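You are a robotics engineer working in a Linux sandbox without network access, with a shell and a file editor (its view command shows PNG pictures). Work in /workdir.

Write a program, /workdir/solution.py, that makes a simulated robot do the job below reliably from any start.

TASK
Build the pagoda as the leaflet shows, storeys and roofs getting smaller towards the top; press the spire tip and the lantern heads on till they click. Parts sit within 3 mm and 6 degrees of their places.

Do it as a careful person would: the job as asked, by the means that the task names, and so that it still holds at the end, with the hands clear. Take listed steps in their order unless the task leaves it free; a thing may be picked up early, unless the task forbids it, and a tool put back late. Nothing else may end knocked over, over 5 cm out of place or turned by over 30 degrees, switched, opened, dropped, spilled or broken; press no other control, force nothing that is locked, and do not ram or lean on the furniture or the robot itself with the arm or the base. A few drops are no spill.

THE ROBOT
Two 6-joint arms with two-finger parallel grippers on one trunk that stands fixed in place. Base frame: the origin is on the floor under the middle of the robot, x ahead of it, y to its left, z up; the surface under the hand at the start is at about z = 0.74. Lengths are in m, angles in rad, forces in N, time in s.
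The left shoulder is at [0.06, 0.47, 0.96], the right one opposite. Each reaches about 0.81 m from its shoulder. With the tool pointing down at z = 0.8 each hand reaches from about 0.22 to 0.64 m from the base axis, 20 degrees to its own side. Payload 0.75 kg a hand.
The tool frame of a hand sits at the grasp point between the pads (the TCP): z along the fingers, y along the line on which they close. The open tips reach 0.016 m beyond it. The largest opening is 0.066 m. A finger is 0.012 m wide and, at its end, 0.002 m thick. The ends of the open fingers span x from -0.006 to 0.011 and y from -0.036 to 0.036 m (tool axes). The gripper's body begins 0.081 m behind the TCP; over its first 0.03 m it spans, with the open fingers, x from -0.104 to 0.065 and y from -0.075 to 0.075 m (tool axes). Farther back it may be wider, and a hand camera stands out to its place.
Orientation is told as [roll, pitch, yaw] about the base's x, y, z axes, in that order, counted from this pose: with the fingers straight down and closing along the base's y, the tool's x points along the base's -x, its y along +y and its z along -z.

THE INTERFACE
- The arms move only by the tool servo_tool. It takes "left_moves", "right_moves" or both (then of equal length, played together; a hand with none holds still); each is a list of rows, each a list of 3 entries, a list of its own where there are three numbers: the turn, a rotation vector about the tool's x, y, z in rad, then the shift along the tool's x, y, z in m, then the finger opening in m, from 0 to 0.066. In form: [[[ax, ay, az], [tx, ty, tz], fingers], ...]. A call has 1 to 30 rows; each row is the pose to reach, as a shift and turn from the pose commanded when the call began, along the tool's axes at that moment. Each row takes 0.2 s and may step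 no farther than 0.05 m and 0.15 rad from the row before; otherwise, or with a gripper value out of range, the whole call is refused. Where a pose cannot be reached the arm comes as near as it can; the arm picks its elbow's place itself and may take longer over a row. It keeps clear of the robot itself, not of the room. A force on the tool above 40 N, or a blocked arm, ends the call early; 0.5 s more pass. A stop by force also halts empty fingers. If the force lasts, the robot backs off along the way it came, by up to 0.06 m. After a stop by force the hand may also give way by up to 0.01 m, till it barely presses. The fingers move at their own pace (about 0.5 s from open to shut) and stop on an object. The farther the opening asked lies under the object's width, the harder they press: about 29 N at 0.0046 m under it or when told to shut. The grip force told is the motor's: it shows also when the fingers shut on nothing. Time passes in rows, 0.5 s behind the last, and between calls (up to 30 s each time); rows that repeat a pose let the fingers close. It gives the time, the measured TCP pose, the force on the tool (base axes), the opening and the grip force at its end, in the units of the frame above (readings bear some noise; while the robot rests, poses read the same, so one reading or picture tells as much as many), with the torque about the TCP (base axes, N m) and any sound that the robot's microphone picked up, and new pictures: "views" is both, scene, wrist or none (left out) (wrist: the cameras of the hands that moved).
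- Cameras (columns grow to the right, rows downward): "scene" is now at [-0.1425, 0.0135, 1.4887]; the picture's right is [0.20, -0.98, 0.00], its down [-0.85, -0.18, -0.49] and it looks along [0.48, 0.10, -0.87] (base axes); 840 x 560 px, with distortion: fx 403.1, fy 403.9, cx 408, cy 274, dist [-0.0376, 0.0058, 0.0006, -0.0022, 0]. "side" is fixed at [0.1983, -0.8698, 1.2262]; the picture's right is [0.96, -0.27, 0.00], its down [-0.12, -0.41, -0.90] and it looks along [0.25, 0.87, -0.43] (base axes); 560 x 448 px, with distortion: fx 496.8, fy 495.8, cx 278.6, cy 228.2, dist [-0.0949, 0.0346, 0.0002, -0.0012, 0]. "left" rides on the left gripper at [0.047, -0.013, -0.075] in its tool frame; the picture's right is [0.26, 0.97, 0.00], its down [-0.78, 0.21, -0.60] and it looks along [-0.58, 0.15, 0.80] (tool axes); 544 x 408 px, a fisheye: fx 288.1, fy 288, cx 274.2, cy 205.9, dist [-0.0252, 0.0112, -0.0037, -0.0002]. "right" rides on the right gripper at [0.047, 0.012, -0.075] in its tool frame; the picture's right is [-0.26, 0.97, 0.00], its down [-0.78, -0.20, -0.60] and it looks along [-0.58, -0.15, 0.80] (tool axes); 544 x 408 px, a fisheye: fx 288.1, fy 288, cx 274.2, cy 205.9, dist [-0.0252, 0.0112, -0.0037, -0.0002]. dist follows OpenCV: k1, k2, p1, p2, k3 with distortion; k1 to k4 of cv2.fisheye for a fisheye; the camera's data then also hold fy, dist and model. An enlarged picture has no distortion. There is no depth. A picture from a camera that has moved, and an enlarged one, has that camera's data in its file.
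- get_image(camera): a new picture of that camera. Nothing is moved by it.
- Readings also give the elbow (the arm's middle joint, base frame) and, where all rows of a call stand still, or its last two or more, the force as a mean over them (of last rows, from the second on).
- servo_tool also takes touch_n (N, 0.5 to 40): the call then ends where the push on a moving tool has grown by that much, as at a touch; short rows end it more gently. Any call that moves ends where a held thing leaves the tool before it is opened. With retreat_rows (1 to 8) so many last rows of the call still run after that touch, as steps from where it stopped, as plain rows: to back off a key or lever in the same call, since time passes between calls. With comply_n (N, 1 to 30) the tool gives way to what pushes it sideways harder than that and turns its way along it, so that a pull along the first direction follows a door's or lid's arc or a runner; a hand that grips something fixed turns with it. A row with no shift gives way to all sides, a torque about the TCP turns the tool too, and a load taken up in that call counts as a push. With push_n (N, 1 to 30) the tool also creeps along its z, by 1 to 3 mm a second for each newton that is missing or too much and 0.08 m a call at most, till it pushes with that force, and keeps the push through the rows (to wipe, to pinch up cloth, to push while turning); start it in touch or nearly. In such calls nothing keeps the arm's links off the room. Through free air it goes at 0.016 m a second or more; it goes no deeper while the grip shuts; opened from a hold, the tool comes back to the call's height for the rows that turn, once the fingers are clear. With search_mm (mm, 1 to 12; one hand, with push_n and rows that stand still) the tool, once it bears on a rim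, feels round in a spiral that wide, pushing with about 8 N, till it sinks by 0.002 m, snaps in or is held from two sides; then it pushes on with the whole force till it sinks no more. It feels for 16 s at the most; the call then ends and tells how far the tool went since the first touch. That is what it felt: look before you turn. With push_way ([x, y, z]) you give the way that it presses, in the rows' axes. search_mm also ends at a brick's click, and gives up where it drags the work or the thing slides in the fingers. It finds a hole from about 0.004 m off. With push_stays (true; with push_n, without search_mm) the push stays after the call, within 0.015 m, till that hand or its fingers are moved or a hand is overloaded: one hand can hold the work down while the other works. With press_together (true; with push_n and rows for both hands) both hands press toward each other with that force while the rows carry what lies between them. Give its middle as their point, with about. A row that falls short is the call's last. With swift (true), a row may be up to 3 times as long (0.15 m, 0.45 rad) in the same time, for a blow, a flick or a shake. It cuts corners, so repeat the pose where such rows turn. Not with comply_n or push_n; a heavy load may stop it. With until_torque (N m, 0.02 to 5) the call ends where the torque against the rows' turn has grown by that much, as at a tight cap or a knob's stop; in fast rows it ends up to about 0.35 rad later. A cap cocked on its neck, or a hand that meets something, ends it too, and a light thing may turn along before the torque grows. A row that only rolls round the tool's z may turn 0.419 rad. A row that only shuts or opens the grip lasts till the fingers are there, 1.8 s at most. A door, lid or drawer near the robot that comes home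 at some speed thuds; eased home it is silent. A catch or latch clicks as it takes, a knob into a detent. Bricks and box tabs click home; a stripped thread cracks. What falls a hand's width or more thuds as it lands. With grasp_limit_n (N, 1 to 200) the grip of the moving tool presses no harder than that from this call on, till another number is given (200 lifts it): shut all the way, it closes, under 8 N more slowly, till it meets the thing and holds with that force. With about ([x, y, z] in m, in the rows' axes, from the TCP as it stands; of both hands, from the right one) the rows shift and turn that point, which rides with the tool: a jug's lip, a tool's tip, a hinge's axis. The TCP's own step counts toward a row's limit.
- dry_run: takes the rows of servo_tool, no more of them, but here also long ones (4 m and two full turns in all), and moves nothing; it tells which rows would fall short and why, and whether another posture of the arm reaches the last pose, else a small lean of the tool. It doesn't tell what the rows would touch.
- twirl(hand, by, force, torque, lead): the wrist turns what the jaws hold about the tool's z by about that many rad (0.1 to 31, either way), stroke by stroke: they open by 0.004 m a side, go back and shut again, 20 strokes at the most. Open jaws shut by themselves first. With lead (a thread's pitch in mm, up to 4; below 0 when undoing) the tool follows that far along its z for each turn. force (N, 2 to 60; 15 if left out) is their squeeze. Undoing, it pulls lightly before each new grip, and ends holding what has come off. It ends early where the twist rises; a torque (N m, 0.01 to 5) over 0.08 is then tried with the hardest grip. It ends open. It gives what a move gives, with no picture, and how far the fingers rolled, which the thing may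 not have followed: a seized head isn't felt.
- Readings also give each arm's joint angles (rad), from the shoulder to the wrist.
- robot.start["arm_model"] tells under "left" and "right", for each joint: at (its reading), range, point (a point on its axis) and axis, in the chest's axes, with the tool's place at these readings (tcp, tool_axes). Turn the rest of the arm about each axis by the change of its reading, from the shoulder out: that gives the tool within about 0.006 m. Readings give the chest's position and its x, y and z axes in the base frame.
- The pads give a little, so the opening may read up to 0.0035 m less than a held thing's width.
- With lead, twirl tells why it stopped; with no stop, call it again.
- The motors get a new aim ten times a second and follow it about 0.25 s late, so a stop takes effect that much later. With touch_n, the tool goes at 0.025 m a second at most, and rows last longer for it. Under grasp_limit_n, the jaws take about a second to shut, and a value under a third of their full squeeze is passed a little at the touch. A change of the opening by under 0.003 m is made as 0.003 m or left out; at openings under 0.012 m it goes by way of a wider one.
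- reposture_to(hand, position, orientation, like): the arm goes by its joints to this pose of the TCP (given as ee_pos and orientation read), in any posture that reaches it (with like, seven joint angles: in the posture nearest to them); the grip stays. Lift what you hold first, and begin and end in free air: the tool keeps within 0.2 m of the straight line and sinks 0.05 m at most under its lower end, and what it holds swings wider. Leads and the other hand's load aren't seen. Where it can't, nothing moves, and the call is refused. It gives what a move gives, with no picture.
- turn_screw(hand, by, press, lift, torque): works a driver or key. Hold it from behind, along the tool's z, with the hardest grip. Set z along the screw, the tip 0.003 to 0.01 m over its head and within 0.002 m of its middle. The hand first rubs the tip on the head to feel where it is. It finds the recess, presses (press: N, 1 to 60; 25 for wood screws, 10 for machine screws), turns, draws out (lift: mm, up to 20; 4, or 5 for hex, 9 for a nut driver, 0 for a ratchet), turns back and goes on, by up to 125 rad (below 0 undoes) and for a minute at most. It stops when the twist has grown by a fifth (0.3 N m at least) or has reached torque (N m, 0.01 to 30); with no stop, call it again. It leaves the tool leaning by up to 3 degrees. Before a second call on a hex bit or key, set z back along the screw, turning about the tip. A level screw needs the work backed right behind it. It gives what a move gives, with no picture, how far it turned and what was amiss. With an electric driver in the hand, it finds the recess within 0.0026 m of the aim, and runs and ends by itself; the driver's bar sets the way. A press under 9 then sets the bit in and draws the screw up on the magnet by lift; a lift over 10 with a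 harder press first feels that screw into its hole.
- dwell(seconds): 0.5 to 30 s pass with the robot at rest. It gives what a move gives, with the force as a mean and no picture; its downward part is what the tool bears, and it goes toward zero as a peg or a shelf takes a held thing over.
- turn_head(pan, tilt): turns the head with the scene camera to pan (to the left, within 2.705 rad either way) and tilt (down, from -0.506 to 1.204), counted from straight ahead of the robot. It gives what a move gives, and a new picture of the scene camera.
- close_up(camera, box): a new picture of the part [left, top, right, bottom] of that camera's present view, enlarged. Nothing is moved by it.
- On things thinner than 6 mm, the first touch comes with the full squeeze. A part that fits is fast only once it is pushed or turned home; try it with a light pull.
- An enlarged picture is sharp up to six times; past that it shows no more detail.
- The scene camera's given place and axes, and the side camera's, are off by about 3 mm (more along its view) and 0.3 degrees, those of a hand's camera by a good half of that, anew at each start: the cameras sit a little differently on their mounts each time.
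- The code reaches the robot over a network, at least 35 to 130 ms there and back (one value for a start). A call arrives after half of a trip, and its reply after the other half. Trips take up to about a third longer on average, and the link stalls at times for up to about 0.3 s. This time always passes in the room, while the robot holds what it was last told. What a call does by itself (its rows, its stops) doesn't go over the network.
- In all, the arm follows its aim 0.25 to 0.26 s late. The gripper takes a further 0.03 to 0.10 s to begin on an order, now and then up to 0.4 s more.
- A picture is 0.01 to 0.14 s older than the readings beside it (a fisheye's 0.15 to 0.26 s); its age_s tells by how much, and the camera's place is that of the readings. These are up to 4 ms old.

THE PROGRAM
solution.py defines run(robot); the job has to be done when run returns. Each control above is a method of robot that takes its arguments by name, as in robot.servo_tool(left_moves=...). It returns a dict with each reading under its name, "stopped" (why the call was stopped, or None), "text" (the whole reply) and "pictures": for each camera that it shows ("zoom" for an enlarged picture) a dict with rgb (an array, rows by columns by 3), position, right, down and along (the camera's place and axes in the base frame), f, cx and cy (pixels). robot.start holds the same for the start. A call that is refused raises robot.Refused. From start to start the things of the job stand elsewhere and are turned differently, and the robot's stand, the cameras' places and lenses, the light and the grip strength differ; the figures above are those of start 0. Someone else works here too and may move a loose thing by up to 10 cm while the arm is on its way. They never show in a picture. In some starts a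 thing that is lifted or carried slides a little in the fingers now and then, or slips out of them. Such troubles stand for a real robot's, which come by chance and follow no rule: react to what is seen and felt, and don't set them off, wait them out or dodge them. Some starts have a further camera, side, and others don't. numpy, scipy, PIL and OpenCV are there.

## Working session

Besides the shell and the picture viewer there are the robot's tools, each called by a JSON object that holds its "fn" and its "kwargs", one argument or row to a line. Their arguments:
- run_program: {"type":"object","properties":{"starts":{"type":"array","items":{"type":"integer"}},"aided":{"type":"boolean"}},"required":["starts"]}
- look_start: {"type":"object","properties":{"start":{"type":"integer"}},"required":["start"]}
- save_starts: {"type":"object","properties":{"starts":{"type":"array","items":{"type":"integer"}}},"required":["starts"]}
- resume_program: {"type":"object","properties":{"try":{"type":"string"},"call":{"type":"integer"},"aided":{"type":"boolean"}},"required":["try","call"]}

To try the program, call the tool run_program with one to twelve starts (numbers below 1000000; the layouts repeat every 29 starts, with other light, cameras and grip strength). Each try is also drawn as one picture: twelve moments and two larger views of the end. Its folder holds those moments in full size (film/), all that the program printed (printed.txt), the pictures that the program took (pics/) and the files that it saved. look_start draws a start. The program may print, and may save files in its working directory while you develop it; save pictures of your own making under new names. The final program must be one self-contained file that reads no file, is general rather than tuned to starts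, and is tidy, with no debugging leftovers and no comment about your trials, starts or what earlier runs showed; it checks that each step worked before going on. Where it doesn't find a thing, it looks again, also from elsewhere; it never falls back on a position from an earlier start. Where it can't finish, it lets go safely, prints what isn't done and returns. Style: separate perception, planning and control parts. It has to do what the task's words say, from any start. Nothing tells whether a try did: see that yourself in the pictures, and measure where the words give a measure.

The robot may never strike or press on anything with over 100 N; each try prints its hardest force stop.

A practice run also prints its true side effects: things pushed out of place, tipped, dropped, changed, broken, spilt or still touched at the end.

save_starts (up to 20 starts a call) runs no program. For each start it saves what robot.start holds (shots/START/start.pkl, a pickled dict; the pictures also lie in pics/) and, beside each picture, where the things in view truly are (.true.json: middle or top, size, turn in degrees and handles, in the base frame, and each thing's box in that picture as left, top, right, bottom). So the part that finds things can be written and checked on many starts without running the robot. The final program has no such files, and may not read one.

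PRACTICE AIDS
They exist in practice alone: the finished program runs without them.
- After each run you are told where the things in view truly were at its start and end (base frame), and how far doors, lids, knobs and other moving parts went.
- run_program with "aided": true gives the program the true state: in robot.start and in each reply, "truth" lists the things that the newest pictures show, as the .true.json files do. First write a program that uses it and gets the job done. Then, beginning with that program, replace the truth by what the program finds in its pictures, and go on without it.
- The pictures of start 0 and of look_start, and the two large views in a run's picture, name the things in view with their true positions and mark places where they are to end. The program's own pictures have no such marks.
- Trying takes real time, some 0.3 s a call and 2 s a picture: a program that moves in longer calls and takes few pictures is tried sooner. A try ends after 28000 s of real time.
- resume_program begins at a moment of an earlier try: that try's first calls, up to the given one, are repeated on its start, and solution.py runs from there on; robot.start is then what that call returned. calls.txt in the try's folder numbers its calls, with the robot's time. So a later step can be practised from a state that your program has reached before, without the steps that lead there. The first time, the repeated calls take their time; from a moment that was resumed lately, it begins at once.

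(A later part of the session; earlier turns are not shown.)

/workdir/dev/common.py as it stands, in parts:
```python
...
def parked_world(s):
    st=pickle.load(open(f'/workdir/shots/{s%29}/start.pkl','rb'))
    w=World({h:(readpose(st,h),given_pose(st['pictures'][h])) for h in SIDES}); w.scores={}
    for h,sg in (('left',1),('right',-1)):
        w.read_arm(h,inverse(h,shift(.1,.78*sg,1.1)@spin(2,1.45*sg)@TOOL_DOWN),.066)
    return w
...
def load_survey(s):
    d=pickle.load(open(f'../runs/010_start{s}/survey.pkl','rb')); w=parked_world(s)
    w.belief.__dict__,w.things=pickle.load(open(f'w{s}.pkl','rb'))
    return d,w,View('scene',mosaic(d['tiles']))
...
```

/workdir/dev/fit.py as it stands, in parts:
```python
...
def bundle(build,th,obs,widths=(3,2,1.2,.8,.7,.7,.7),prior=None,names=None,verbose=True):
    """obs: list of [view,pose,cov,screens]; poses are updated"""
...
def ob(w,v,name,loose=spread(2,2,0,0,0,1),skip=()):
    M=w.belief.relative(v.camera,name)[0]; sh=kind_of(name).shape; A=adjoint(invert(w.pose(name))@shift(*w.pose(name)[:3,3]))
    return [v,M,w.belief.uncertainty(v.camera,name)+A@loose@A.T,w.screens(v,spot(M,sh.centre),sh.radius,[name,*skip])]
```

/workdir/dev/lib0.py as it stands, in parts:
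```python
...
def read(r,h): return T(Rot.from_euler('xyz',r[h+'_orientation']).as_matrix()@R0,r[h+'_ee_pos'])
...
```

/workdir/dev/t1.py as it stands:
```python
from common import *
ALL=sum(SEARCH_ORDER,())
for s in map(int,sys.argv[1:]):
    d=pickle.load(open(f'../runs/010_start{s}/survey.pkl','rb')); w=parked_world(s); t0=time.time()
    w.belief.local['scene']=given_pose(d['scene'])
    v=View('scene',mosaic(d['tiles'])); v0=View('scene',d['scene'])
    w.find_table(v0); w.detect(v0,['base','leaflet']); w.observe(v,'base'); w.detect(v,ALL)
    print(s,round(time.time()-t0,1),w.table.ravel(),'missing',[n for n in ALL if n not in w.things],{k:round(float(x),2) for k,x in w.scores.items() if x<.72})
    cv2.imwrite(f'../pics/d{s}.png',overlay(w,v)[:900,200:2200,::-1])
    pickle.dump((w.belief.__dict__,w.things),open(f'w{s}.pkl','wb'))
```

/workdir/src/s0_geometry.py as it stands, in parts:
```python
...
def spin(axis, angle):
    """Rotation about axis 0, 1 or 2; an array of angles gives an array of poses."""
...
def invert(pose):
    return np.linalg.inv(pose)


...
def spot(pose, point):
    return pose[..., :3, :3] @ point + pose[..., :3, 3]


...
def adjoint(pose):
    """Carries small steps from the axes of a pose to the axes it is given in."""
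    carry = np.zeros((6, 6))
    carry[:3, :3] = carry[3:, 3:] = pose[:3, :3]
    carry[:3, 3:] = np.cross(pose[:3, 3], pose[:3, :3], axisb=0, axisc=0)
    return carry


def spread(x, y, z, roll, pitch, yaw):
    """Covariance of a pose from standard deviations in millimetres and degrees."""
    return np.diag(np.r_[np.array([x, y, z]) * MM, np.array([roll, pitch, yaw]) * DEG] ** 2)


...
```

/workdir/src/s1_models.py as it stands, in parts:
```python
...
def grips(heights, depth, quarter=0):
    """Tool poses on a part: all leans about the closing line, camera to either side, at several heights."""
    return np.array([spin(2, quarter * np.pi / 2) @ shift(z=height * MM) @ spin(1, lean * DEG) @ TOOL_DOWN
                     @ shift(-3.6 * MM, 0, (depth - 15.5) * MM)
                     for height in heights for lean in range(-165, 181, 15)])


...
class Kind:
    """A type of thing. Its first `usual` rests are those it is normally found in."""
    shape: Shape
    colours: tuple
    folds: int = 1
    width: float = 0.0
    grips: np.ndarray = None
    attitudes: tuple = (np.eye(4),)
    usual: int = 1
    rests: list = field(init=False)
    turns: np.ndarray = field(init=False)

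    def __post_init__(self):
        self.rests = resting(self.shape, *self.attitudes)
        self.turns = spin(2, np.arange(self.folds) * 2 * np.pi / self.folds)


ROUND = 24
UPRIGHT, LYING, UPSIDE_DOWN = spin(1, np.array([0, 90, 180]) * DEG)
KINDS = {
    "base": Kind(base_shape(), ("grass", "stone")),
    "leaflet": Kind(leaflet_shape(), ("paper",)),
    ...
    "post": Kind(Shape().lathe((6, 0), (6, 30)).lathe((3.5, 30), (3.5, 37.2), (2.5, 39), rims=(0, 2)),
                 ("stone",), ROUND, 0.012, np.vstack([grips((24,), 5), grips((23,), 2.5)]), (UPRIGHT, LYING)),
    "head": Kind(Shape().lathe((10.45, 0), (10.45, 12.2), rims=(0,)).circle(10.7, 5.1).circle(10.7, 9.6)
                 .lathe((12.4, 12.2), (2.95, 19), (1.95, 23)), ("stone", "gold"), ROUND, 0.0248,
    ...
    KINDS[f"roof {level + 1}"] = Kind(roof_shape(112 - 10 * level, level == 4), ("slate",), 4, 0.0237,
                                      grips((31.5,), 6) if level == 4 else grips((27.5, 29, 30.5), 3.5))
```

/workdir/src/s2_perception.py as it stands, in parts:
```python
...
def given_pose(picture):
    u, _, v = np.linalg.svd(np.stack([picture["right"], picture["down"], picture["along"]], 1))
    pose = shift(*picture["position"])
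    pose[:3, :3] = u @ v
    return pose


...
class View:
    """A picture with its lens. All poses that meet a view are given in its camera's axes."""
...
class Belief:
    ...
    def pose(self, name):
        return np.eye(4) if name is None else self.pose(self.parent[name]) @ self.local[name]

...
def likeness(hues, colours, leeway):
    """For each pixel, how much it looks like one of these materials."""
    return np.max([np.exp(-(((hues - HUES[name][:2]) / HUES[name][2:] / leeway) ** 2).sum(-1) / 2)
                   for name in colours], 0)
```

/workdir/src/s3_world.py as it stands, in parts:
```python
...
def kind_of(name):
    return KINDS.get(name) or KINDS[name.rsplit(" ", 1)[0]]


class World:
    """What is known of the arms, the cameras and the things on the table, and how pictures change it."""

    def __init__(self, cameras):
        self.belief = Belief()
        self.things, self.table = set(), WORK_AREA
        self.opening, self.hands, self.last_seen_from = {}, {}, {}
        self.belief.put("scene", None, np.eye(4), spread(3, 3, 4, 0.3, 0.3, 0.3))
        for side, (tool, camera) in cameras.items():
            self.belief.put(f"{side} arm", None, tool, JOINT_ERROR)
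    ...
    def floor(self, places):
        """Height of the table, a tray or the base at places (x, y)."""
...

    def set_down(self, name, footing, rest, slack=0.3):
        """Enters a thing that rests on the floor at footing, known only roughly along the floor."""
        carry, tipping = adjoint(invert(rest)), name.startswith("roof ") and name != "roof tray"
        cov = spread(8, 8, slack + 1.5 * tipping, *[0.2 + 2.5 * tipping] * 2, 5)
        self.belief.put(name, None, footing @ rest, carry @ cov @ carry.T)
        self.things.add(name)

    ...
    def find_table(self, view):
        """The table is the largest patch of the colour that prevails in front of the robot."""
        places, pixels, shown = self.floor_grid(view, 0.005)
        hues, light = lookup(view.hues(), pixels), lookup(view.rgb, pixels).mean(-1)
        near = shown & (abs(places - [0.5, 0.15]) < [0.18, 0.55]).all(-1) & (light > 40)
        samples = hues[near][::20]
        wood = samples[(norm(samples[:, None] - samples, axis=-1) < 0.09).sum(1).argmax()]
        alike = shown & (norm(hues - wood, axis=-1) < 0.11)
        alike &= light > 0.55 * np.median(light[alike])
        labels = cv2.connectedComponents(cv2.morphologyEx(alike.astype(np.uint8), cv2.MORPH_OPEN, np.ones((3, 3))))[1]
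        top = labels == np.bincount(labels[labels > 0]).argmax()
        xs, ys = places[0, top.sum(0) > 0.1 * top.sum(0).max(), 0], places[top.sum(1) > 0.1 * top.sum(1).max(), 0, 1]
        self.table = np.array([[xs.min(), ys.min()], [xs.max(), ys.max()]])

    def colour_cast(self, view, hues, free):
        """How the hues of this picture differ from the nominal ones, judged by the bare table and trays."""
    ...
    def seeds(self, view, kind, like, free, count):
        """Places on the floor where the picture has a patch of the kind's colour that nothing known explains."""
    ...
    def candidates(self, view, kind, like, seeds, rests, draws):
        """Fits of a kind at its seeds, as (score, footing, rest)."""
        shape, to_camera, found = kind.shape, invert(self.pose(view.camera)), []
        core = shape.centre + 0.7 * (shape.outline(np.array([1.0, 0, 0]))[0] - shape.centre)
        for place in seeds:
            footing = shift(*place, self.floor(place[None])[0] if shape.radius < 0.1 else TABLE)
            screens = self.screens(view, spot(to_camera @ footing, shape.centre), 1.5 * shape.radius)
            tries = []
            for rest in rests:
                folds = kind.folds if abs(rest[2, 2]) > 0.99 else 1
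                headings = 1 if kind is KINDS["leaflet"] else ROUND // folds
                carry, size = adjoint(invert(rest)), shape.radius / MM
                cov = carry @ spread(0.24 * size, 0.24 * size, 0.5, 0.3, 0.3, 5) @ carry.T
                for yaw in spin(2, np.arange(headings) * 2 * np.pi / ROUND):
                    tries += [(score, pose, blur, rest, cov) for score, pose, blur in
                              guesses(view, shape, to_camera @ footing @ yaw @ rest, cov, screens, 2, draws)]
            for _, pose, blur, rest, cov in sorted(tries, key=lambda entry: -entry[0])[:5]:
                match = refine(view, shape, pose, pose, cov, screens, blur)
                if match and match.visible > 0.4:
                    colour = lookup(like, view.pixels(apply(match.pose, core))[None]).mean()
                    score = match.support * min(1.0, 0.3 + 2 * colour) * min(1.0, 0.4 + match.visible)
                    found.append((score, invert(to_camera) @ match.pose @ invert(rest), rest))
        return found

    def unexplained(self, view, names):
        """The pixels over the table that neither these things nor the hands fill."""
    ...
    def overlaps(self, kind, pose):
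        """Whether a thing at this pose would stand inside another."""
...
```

```bash
cd /workdir; python - <<'E'
p='src/s3_world.py'; s=open(p).read()
s=s.replace('''                carry, size = adjoint(invert(rest)), shape.radius / MM
                cov = carry @ spread(0.24 * size, 0.24 * size, 0.5, 0.3, 0.3, 5) @ carry.T
''','''                cov = kind.looseness(rest, 0.24 * shape.radius / MM)
''')
s=s.replace('''    def set_down(self, name, footing, rest, slack=0.3):
        """Enters a thing that rests on the floor at footing, known only roughly along the floor."""
        carry, tipping = adjoint(invert(rest)), name.startswith("roof ") and name != "roof tray"
        cov = spread(8, 8, slack + 1.5 * tipping, *[0.2 + 2.5 * tipping] * 2, 5)
        self.belief.put(name, None, footing @ rest, carry @ cov @ carry.T)
''','''    def set_down(self, name, footing, rest):
        """Enters a thing that rests on the floor at footing, known only roughly along the floor."""
        self.belief.put(name, None, footing @ rest, kind_of(name).looseness(rest, 8))
''')
open(p,'w').write(s)
p='src/s1_models.py'; s=open(p).read()
s=s.replace('''    usual: int = 1
''','''    usual: int = 1
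    wobble: float = 0.2
''')
s=s.replace('''        self.turns = spin(2, np.arange(self.folds) * 2 * np.pi / self.folds)
''','''        self.turns = spin(2, np.arange(self.folds) * 2 * np.pi / self.folds)

    def looseness(self, rest, slide):
        """Covariance of a thing at rest whose place along the floor is known to so many millimetres."""
        carry = adjoint(invert(rest))
        return carry @ spread(slide, slide, 0.2 + 0.7 * self.wobble, self.wobble, self.wobble, 5) @ carry.T
''')
s=s.replace('''grips((31.5,), 6) if level == 4 else grips((27.5, 29, 30.5), 3.5))''','''grips((31.5,), 6) if level == 4 else grips((27.5, 29, 30.5), 3.5), wobble=2.5)''')
s=s.replace('''(UPRIGHT, LYING)),
    "ring"''','''(UPRIGHT, LYING), wobble=1.5),
    "ring"''')
open(p,'w').write(s)
E
cd dev; cat >> common.py <<'E'
TN={'pagoda base':'base','stone stairs':'stairs','spire':'spire','spire ring':'ring'}
for i,o in enumerate('first second third fourth fifth'.split()): TN[o+' storey']=f'storey {i+1}'; TN[o+' roof']=f'roof {i+1}'
def errors(w,truth):
    out={}
    for t in truth:
        n=TN.get(t['name'])
        if n is None: continue
        c=[m for m in w.things if m==n or (n=='ring' and m.startswith('ring'))]
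        if not c: continue
        e=[(spot(w.pose(m),kind_of(m).shape.centre)-t['centre'])*1e3 for m in c]; k=int(np.argmin(norm(e,axis=1))); M=w.pose(c[k]); f=kind_of(c[k]).folds
        out[c[k]]=np.r_[e[k],0 if f==ROUND else (np.degrees(np.arctan2(M[1,0],M[0,0]))-t['yaw']+180/f)%(360/f)-180/f]
    return out
E
cat >> t1.py <<'E'
    e=errors(w,d['truth']); E=np.array(list(e.values())); m=np.median(E,0); print('   median',m,'outliers',{k:x.round(1).tolist() for k,x in e.items() if norm(x[:2]-m[:2])>2 or abs(x[3])>1.5})
E
export OMP_NUM_THREADS=1 OPENBLAS_NUM_THREADS=1; python t1.py 1 3 5 8 9 > o1.txt & python t1.py 12 14 24 26 28; wait; cat o1.txt
```

```text
12 26.9 [ 0.23  -0.375  0.995  0.93 ] missing [] {'roof tray': 0.64}
   median [1.865 1.648 0.019 0.   ] outliers {'roof 2': [-0.1, -0.3, 1.8, -0.3], 'roof 3': [-0.5, 0.2, 1.4, 0.5], 'roof 5': [0.2, 0.5, 0.6, -0.0]}
14 25.8 [ 0.24  -0.48   0.995  0.815] missing [] {'head 2': 0.72}
   median [-0.704 -3.184  0.022  0.   ] outliers {}
24 30.7 [ 0.215 -0.48   0.995  0.575] missing ['roof 5'] {'roof tray': 0.68, 'head 2': 0.7}
   median [ 0.059 -3.475  0.031  0.236] outliers {'roof 1': [-4.2, -4.5, 1.2, 0.0], 'roof 2': [-4.6, -5.6, 1.7, 0.6], 'roof 3': [-6.3, -5.9, 0.9, -0.1], 'roof 4': [-5.2, -6.4, 2.2, 1.8], 'ring 3': [2.3, -4.1, 0.0, 0.0]}
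26 25.9 [ 0.245 -0.48   0.995  0.82 ] missing [] {'post 2': 0.72}
   median [ 0.15  -1.46   0.018  0.002] outliers {'roof 3': [-1.3, -3.5, 1.0, 0.4]}
28 25.5 [ 0.29  -0.575  0.995  0.71 ] missing [] {'roof tray': 0.66, 'spire': 0.71, 'post 2': 0.71}
   median [-1.996 -3.841  0.026  0.036] outliers {'roof 1': [-5.4, -4.9, 1.6, 0.0], 'roof 2': [-4.3, -4.8, 1.2, -0.5], 'roof 3': [-4.8, -5.2, 0.3, 0.1], 'roof 4': [-4.2, -6.2, 1.2, 0.5], 'roof 5': [-4.7, -5.4, 0.8, -0.4]}
1 26.4 [ 0.225 -0.58   0.995  0.71 ] missing [] {}
   median [-4.837 -4.927  0.018 -0.179] outliers {}
3 25.8 [ 0.24  -0.52   0.995  0.77 ] missing [] {'roof tray': 0.71, 'spire': 0.7, 'tip': 0.66, 'post 2': 0.7}
   median [-1.074 -0.071  0.014 -0.014] outliers {'roof 1': [-3.8, -1.1, 1.6, 0.0], 'roof 2': [-2.9, -1.0, 1.3, -0.2], 'roof 3': [-3.6, -1.5, 0.9, -0.2], 'roof 4': [-3.3, -1.8, 1.7, -0.4], 'roof 5': [-3.0, -1.2, 0.6, -0.0]}
5 26.4 [ 0.235 -0.525  0.995  0.76 ] missing [] {'tip': 0.65}
   median [-5.057 -5.691  0.026 -0.015] outliers {'base': [-3.0, -5.0, 0.1, 0.3], 'roof 1': [-6.7, -7.1, 1.8, -0.3], 'roof 3': [-6.1, -7.7, 1.1, -0.3]}
8 30.3 [ 0.215 -0.37   0.995  0.685] missing [] {}
   median [-6.646  1.514 -0.03   0.287] outliers {'roof 1': [-8.5, 2.8, -3.2, 0.4], 'storey 2': [-4.0, 0.4, -0.0, 0.3], 'roof 3': [-9.6, 2.3, -3.3, 0.5], 'roof 4': [-9.7, 1.1, -3.0, 0.4], 'ring 1': [-5.1, 0.1, 0.0, 0.0]}
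9 25.3 [ 0.24  -0.525  0.995  0.765] missing [] {}
   median [-5.746 -2.542  0.027  0.002] outliers {'roof 1': [-8.5, -4.5, 1.2, 0.0], 'roof 2': [-7.5, -3.7, 1.7, -0.1], 'roof 3': [-11.3, -6.2, 1.9, 0.0]}
```

```bash
cd /workdir/dev; python - <<'E'
import cv2,numpy as np
a=[cv2.imread(f'../pics/d{s}.png')[100:850,50:1000] for s in (8,24)]
cv2.imwrite('../pics/x.png',np.hstack(a))
E
```

```text
(no output)
```

View /workdir/pics/x.png

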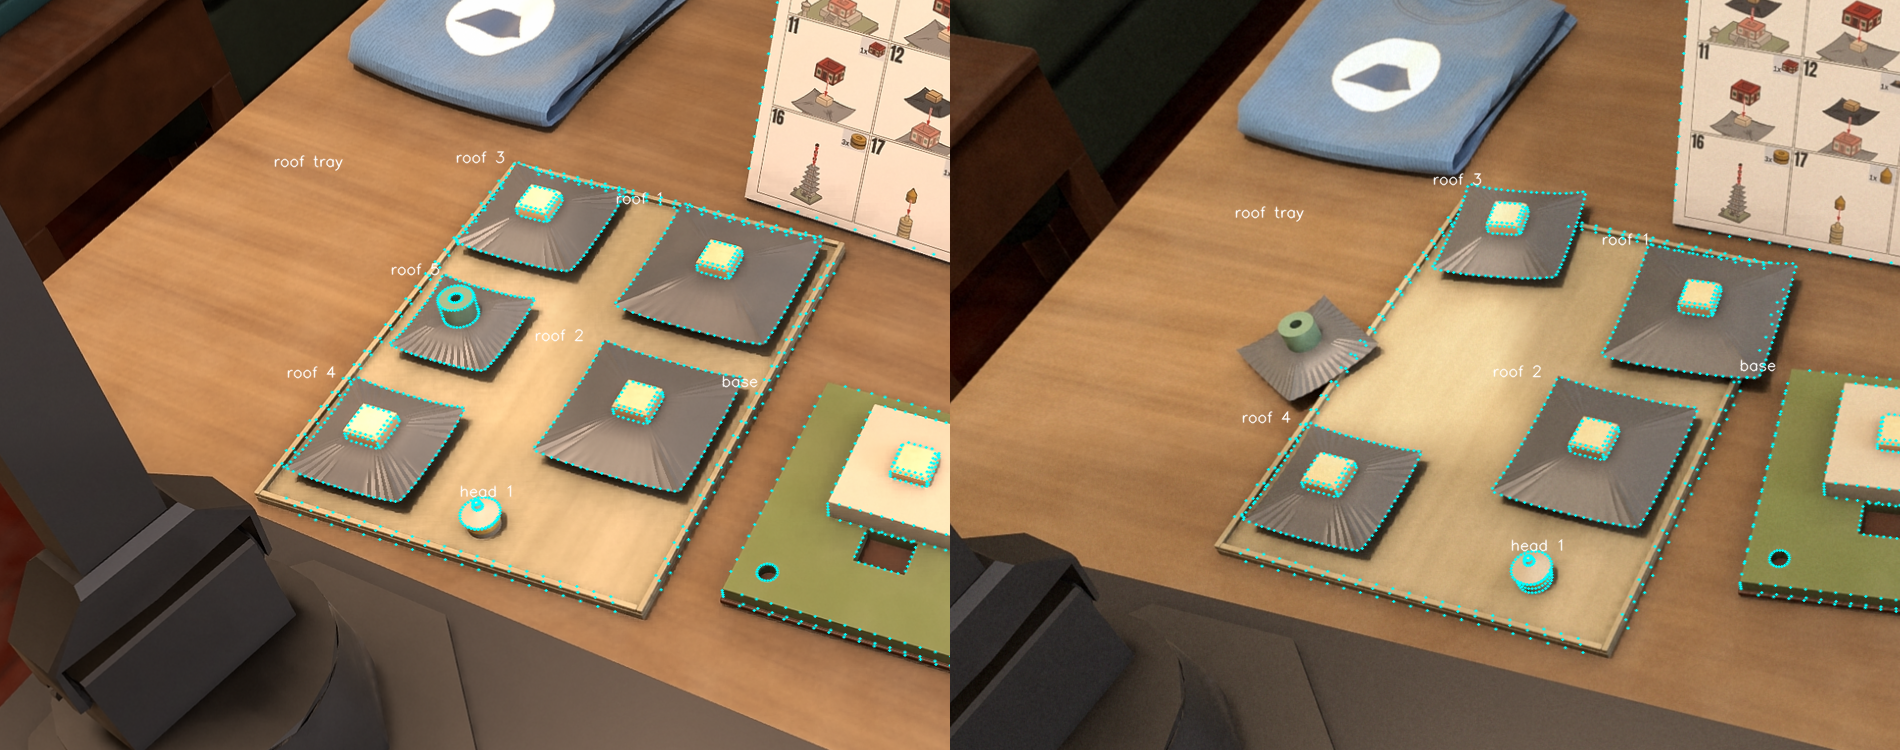

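```bash
cd /workdir/dev; cat > t6.py <<'E'
from common import *
d,w,v=load_survey(24); w.find_table(View('scene',d['scene'])); k=kind_of('roof 5'); print(w.table)
t=[t for t in d['truth'] if t['name']=='fifth roof'][0]; print(t['centre'],t['yaw'])
hues=v.hues(); free=w.unexplained(v,[n for n in w.things if not n.endswith('tray')]); cast=w.colour_cast(v,hues,free)
for lee in (1,1.5):
    like=likeness(hues-cast.astype(np.float32),k.colours,lee).astype(np.float32)*free
    sd=w.seeds(v,k,like,free,9); print(np.array(sd).T)
    for sc,f,r in sorted(w.candidates(v,k,like,sd,k.rests[:1],1000),key=lambda e:-e[0])[:3]: print(sc,f[:3,3],w.overlaps(k,f@r))
E
python t6.py
```

```text
[[ 0.22  -0.48 ]
 [ 0.995  0.575]]
[0.416, 0.592, 0.759] -119.0
[[ 0.403  0.403  0.433  0.271  0.443  0.311  0.443  0.393  0.362]
 [ 0.545  0.505  0.474 -0.175  0.566 -0.175  0.515  0.464  0.525]]
0.36308274 [0.412 0.585 0.74 ] False
0.36305124 [0.412 0.586 0.739] False
0.36190906 [0.409 0.583 0.743] False
[[ 0.423  0.403  0.271  0.382  0.464  0.311  0.352  0.271  0.423]
 [ 0.484  0.525 -0.175  0.484  0.474 -0.186 -0.175 -0.135  0.444]]
0.3343222 [ 0.266 -0.119  0.745] False
0.31126073 [ 0.27  -0.118  0.746] False
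0.2984577 [ 0.263 -0.118  0.748] False
```

```bash
cd /workdir; sed -i 's/norm(hues - wood, axis=-1) < 0.11/norm(hues - wood, axis=-1) < 0.16/' src/s3_world.py; cd dev; cat > t6.py <<'E'
from common import *
for s in (1,3,5,8,9,12,14,24,26,28):
    d=pickle.load(open(f'../runs/010_start{s}/survey.pkl','rb')); w=parked_world(s); w.belief.local['scene']=given_pose(d['scene'])
    w.find_table(View('scene',d['scene'])); print(s,w.table.ravel(),np.diff(w.table[:,1]))
E
python t6.py; python t1.py 24; cat ../runs/010_start1/calls.txt | head -20; python - <<'E'
import pickle
s=pickle.load(open('/workdir/shots/0/start.pkl','rb'))
for k,v in s.items():
    if k not in ('pictures','arm_model'): print(repr(k),repr(v)[:300])
print({k:(v if k!='rgb' else v.shape) for k,v in s['pictures']['left'].items()})
E
```

```text
1 [ 0.22  -0.58   0.995  0.71 ] [1.29]
3 [ 0.24  -0.525  0.995  0.775] [1.3]
5 [ 0.235 -0.53   0.995  0.76 ] [1.29]
8 [ 0.21  -0.37   0.995  0.93 ] [1.3]
9 [ 0.24  -0.525  0.995  0.765] [1.29]
12 [ 0.23  -0.375  0.995  0.935] [1.31]
14 [ 0.24  -0.48   0.995  0.815] [1.295]
24 [ 0.215 -0.48   0.995  0.81 ] [1.29]
26 [ 0.245 -0.48   0.995  0.82 ] [1.3]
28 [ 0.29  -0.575  0.995  0.71 ] [1.285]
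24 26.1 [ 0.215 -0.48   0.995  0.81 ] missing [] {'roof tray': 0.68, 'head 2': 0.7}
   median [-1.337 -3.639  0.017  0.279] outliers {'roof 1': [-5.9, -4.8, 0.9, 0.0], 'roof 2': [-6.1, -5.9, 1.5, 0.6], 'roof 3': [-8.2, -6.4, 0.5, -0.1], 'roof 4': [-6.3, -7.6, 1.2, 0.5], 'roof 5': [-6.1, -6.6, -0.5, 0.3], 'ring 3': [1.1, -4.3, 0.0, 0.0]}
1 6.6 s servo_tool
2 8.2 s servo_tool
3 9.3 s turn_head
4 9.3 s close_up
5 9.4 s close_up
6 9.5 s close_up
7 9.5 s close_up
8 9.6 s close_up
9 9.7 s close_up
10 16.2 s servo_tool
11 16.3 s close_up
12 16.4 s close_up
13 17.9 s servo_tool
14 18.0 s close_up
15 18.1 s close_up
16 21.8 s servo_tool
17 21.9 s close_up
18 22.0 s close_up
19 28.1 s servo_tool
20 28.2 s close_up
'stopped' None
'text' 'time: 0.0\nleft_ee_pos: [0.2863, 0.0348, 1.0462]\nleft_orientation: [0.023, 0.012, -0.007]\nleft_ft_force: [0.9, 0.1, 0.3]\nleft_moment: [0.02, 0.03, 0.01]\nleft_grip_width: 0.066\nleft_grip_force: 0.0\nleft_joint angles: [1.091, 0.52, 0.0, 0.866, 0.0, 1.782, 1.084]\nleft_elbow: [0.1531, 0.292, 1.1
'time' 0.0
'left_ee_pos' [0.2863, 0.0348, 1.0462]
'left_orientation' [0.023, 0.012, -0.007]
'left_ft_force' [0.9, 0.1, 0.3]
'left_moment' [0.02, 0.03, 0.01]
'left_grip_width' 0.066
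'left_grip_force' 0.0
'left_joint angles' [1.091, 0.52, 0.0, 0.866, 0.0, 1.782, 1.084]
'left_elbow' [0.1531, 0.292, 1.191]
'right_ee_pos' [0.3332, -0.3487, 1.037]
'right_orientation' [-0.009, 0.017, 0.002]
'right_ft_force' [-0.8, -0.3, 0.2]
'right_moment' [0.02, -0.05, -0.04]
'right_grip_width' 0.066
'right_grip_force' 0.0
'right_joint angles' [0.419, -0.182, 0.0, 1.85, -0.002, 1.494, 0.415]
'right_elbow' [0.0641, -0.4679, 1.266]
'chest position' [-0.0001, 0.0002, 0.96]
'chest axes' [[1.0, 0.0, 0.0], [0.0, 1.0, 0.0], [0.0, 0.0, 1.0]]
'head pan, tilt' [0.206, 1.059]
{'position': array([0.2389, 0.0213, 1.1224]), 'right': array([-0.2482,  0.9684,  0.0253]), 'down': array([0.784 , 0.1854, 0.5924]), 'along': array([ 0.5689,  0.1668, -0.8053]), 'f': 288.1, 'cx': 274.2, 'cy': 205.9, 'fy': 288.0, 'dist': array([-0.0252,  0.0112, -0.0037, -0.0002]), 'model': 'fisheye', 'age_s': 0.246, 'rgb': (408, 544, 3)}
```

```bash
cd /workdir
grep -rhoE ".{0,260}commanded pose.{0,160}" runs/*/printed.txt | sort | uniq | cut -c1-420 | head -5; python - <<'E'
import json,glob
print(open('/workdir/start0/pics/000_scene.json').read()[:600])
print(glob.glob('/workdir/shots/0/pics/*'))
t=json.load(open(glob.glob('/workdir/shots/0/pics/*scene*.true.json')[0])); 
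t=t if isinstance(t,list) else list(t.values())[0]
for x in t[:4]: print(x)
E
```

```text
stopped stopped in row 10 (left hand): the force on the tool passed its limit at 43 N (the readings are from after the stop); the commanded pose is now the measured one
stopped stopped in row 3 (left hand): the force on the tool passed its limit at 49 N (the readings are from after the stop); the commanded pose is now the measured one
{"position": [-0.1425, 0.0135, 1.4887], "right": [0.2044, -0.9789, 0.0], "down": [-0.8539, -0.1783, -0.489], "along": [0.4787, 0.0999, -0.8723], "f": 403.1, "cx": 408.0, "cy": 274.0, "fy": 403.9, "dist": [-0.0376, 0.0058, 0.0006, -0.0022, 0], "model": "radial", "age_s": 0.041}
['/workdir/shots/0/pics/000_scene.png', '/workdir/shots/0/pics/000_left.json', '/workdir/shots/0/pics/000_left.png', '/workdir/shots/0/pics/000_side.true.json', '/workdir/shots/0/pics/000_scene.json', '/workdir/shots/0/pics/000_scene.true.json', '/workdir/shots/0/pics/000_right.true.json', '/workdir/shots/0/pics/000_right.png', '/workdir/shots/0/pics/000_left.true.json', '/workdir/shots/0/pics/000_side.json', '/workdir/shots/0/pics/000_right.json', '/workdir/shots/0/pics/000_side.png']Traceback (most recent call last):
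  File "<stdin>", line 6, in <module>
TypeError: 'float' object is not subscriptable
```

```bash
cd /workdir; head -c 1500 shots/0/pics/000_scene.true.json; echo; grep -rhE -i "reach|short" runs/*/printed.txt | cut -c1-500 | head -4; python - <<'E'
import pickle
r=pickle.load(open('/workdir/runs/010_start1/rec.pkl','rb'))
print(r[0][0]['text'][:200],'...',r[0][0]['text'][-700:]); print(r[0][0].keys())
E
```

```text
{"time_s": 0.0, "things": [{"name": "pagoda base", "centre": [0.401, 0.021, 0.76], "size": [0.17, 0.18, 0.04], "yaw": 69.0, "tilt": 0, "foot_top_z": [0.74, 0.78], "box": [404, 181, 509, 272]}, {"name": "stone stairs", "centre": [0.33, -0.15, 0.761], "size": [0.032, 0.024, 0.031], "yaw": -90.0, "tilt": 0, "foot_top_z": [0.746, 0.777], "box": [523, 251, 542, 271]}, {"name": "first storey", "centre": [0.55, -0.32, 0.758], "size": [0.056, 0.056, 0.024], "yaw": -90.0, "tilt": 0, "foot_top_z": [0.746, 0.77], "box": [596, 181, 625, 210]}, {"name": "first roof", "centre": [0.581, 0.22, 0.762], "size": [0.112, 0.112, 0.032], "yaw": 17.0, "tilt": 0, "foot_top_z": [0.746, 0.778], "box": [366, 132, 413, 169]}, {"name": "second storey", "centre": [0.475, -0.15, 0.758], "size": [0.051, 0.051, 0.024], "yaw": -90.0, "tilt": 0, "foot_top_z": [0.746, 0.77], "box": [523, 194, 549, 222]}, {"name": "second roof", "centre": [0.418, 0.208, 0.762], "size": [0.102, 0.102, 0.032], "yaw": -90.0, "tilt": 0, "foot_top_z": [0.746, 0.778], "box": [350, 181, 404, 222]}, {"name": "third storey", "centre": [0.597, -0.413, 0.752], "size": [0.046, 0.046, 0.024], "yaw": -47.0, "tilt": 0, "foot_top_z": [0.74, 0.764], "box": [631, 175, 663, 202]}, {"name": "third roof", "centre": [0.595, 0.362, 0.762], "size": [0.092, 0.092, 0.032], "yaw": -2.0, "tilt": 0, "foot_top_z": [0.746, 0.778], "box": [313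, 123, 358, 154]}, {"name": "fourth storey", "centre": [0.543, -0.207, 0.758], "size": [0.041, 0.041, 0.024], "yaw": -9
left hand out of reach, approached as far as the arm can: row 17 (row 17: joint 4, 6 at its end (1 is at the shoulder); short by 0.01 m and 0.035 rad)
left hand out of reach, approached as far as the arm can: row 1 (row 1: joint 4, 6 at its end (1 is at the shoulder); short by 0.021 m and 0.052 rad)
left hand out of reach, approached as far as the arm can: row 18 (row 18: the arm would meet the robot's body; short by 0.005 m and 0.017 rad)
left hand out of reach, approached as far as the arm can: row 15 (row 15: the arm would meet the robot's body; short by 0.013 m and 0.07 rad)
time: 16.2
left_ee_pos: [0.2779, 0.102, 1.0827]
left_orientation: [-0.004, -0.003, -0.005]
left_ft_force: [-3.2, 7.0, -2.2]
left_mean force: [-3.7, 6.58, -4.04]
left_moment: [-0.09, 0.0, -0.1]
left_gr ... , 0.0, -0.1]
left_grip_width: 0.0661
left_grip_force: 0.1
left_joint angles: [1.037, 0.244, 0.0, 1.173, 0.0, 1.719, 1.031]
left_elbow: [0.1259, 0.3578, 1.237]
right_ee_pos: [0.1001, -0.7799, 1.0882]
right_orientation: [0.017, 0.04, -1.45]
right_ft_force: [0.9, -0.6, -3.4]
right_mean force: [0.47, -0.28, -3.36]
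right_moment: [-0.05, -0.07, -0.07]
right_grip_width: 0.0661
right_grip_force: 0.1
right_joint angles: [-1.452, -0.126, 0.0, 1.621, 0.017, 1.688, -0.002]
right_elbow: [0.0629, -0.4909, 1.265]
left joints allow a turn about the tool's z of: [4.014, -1.92]
chest position: [-0.0, 0.0001, 0.9602]
chest axes: [[1.0, 0.0, 0.0], [0.0, 1.0, 0.0], [0.0, 0.0, 1.0]]
head pan, tilt: [0.126, 0.901]
dict_keys(['stopped', 'text', 'time', 'left_ee_pos', 'left_orientation', 'left_ft_force', 'left_mean force', 'left_moment', 'left_grip_width', 'left_grip_force', 'left_joint angles', 'left_elbow', 'right_ee_pos', 'right_orientation', 'right_ft_force', 'right_mean force', 'right_moment', 'right_grip_width', 'right_grip_force', 'right_joint angles', 'right_elbow', "left joints allow a turn about the tool's z of", 'chest position', 'chest axes', 'head pan, tilt', 'truth', 'pictures'])
```

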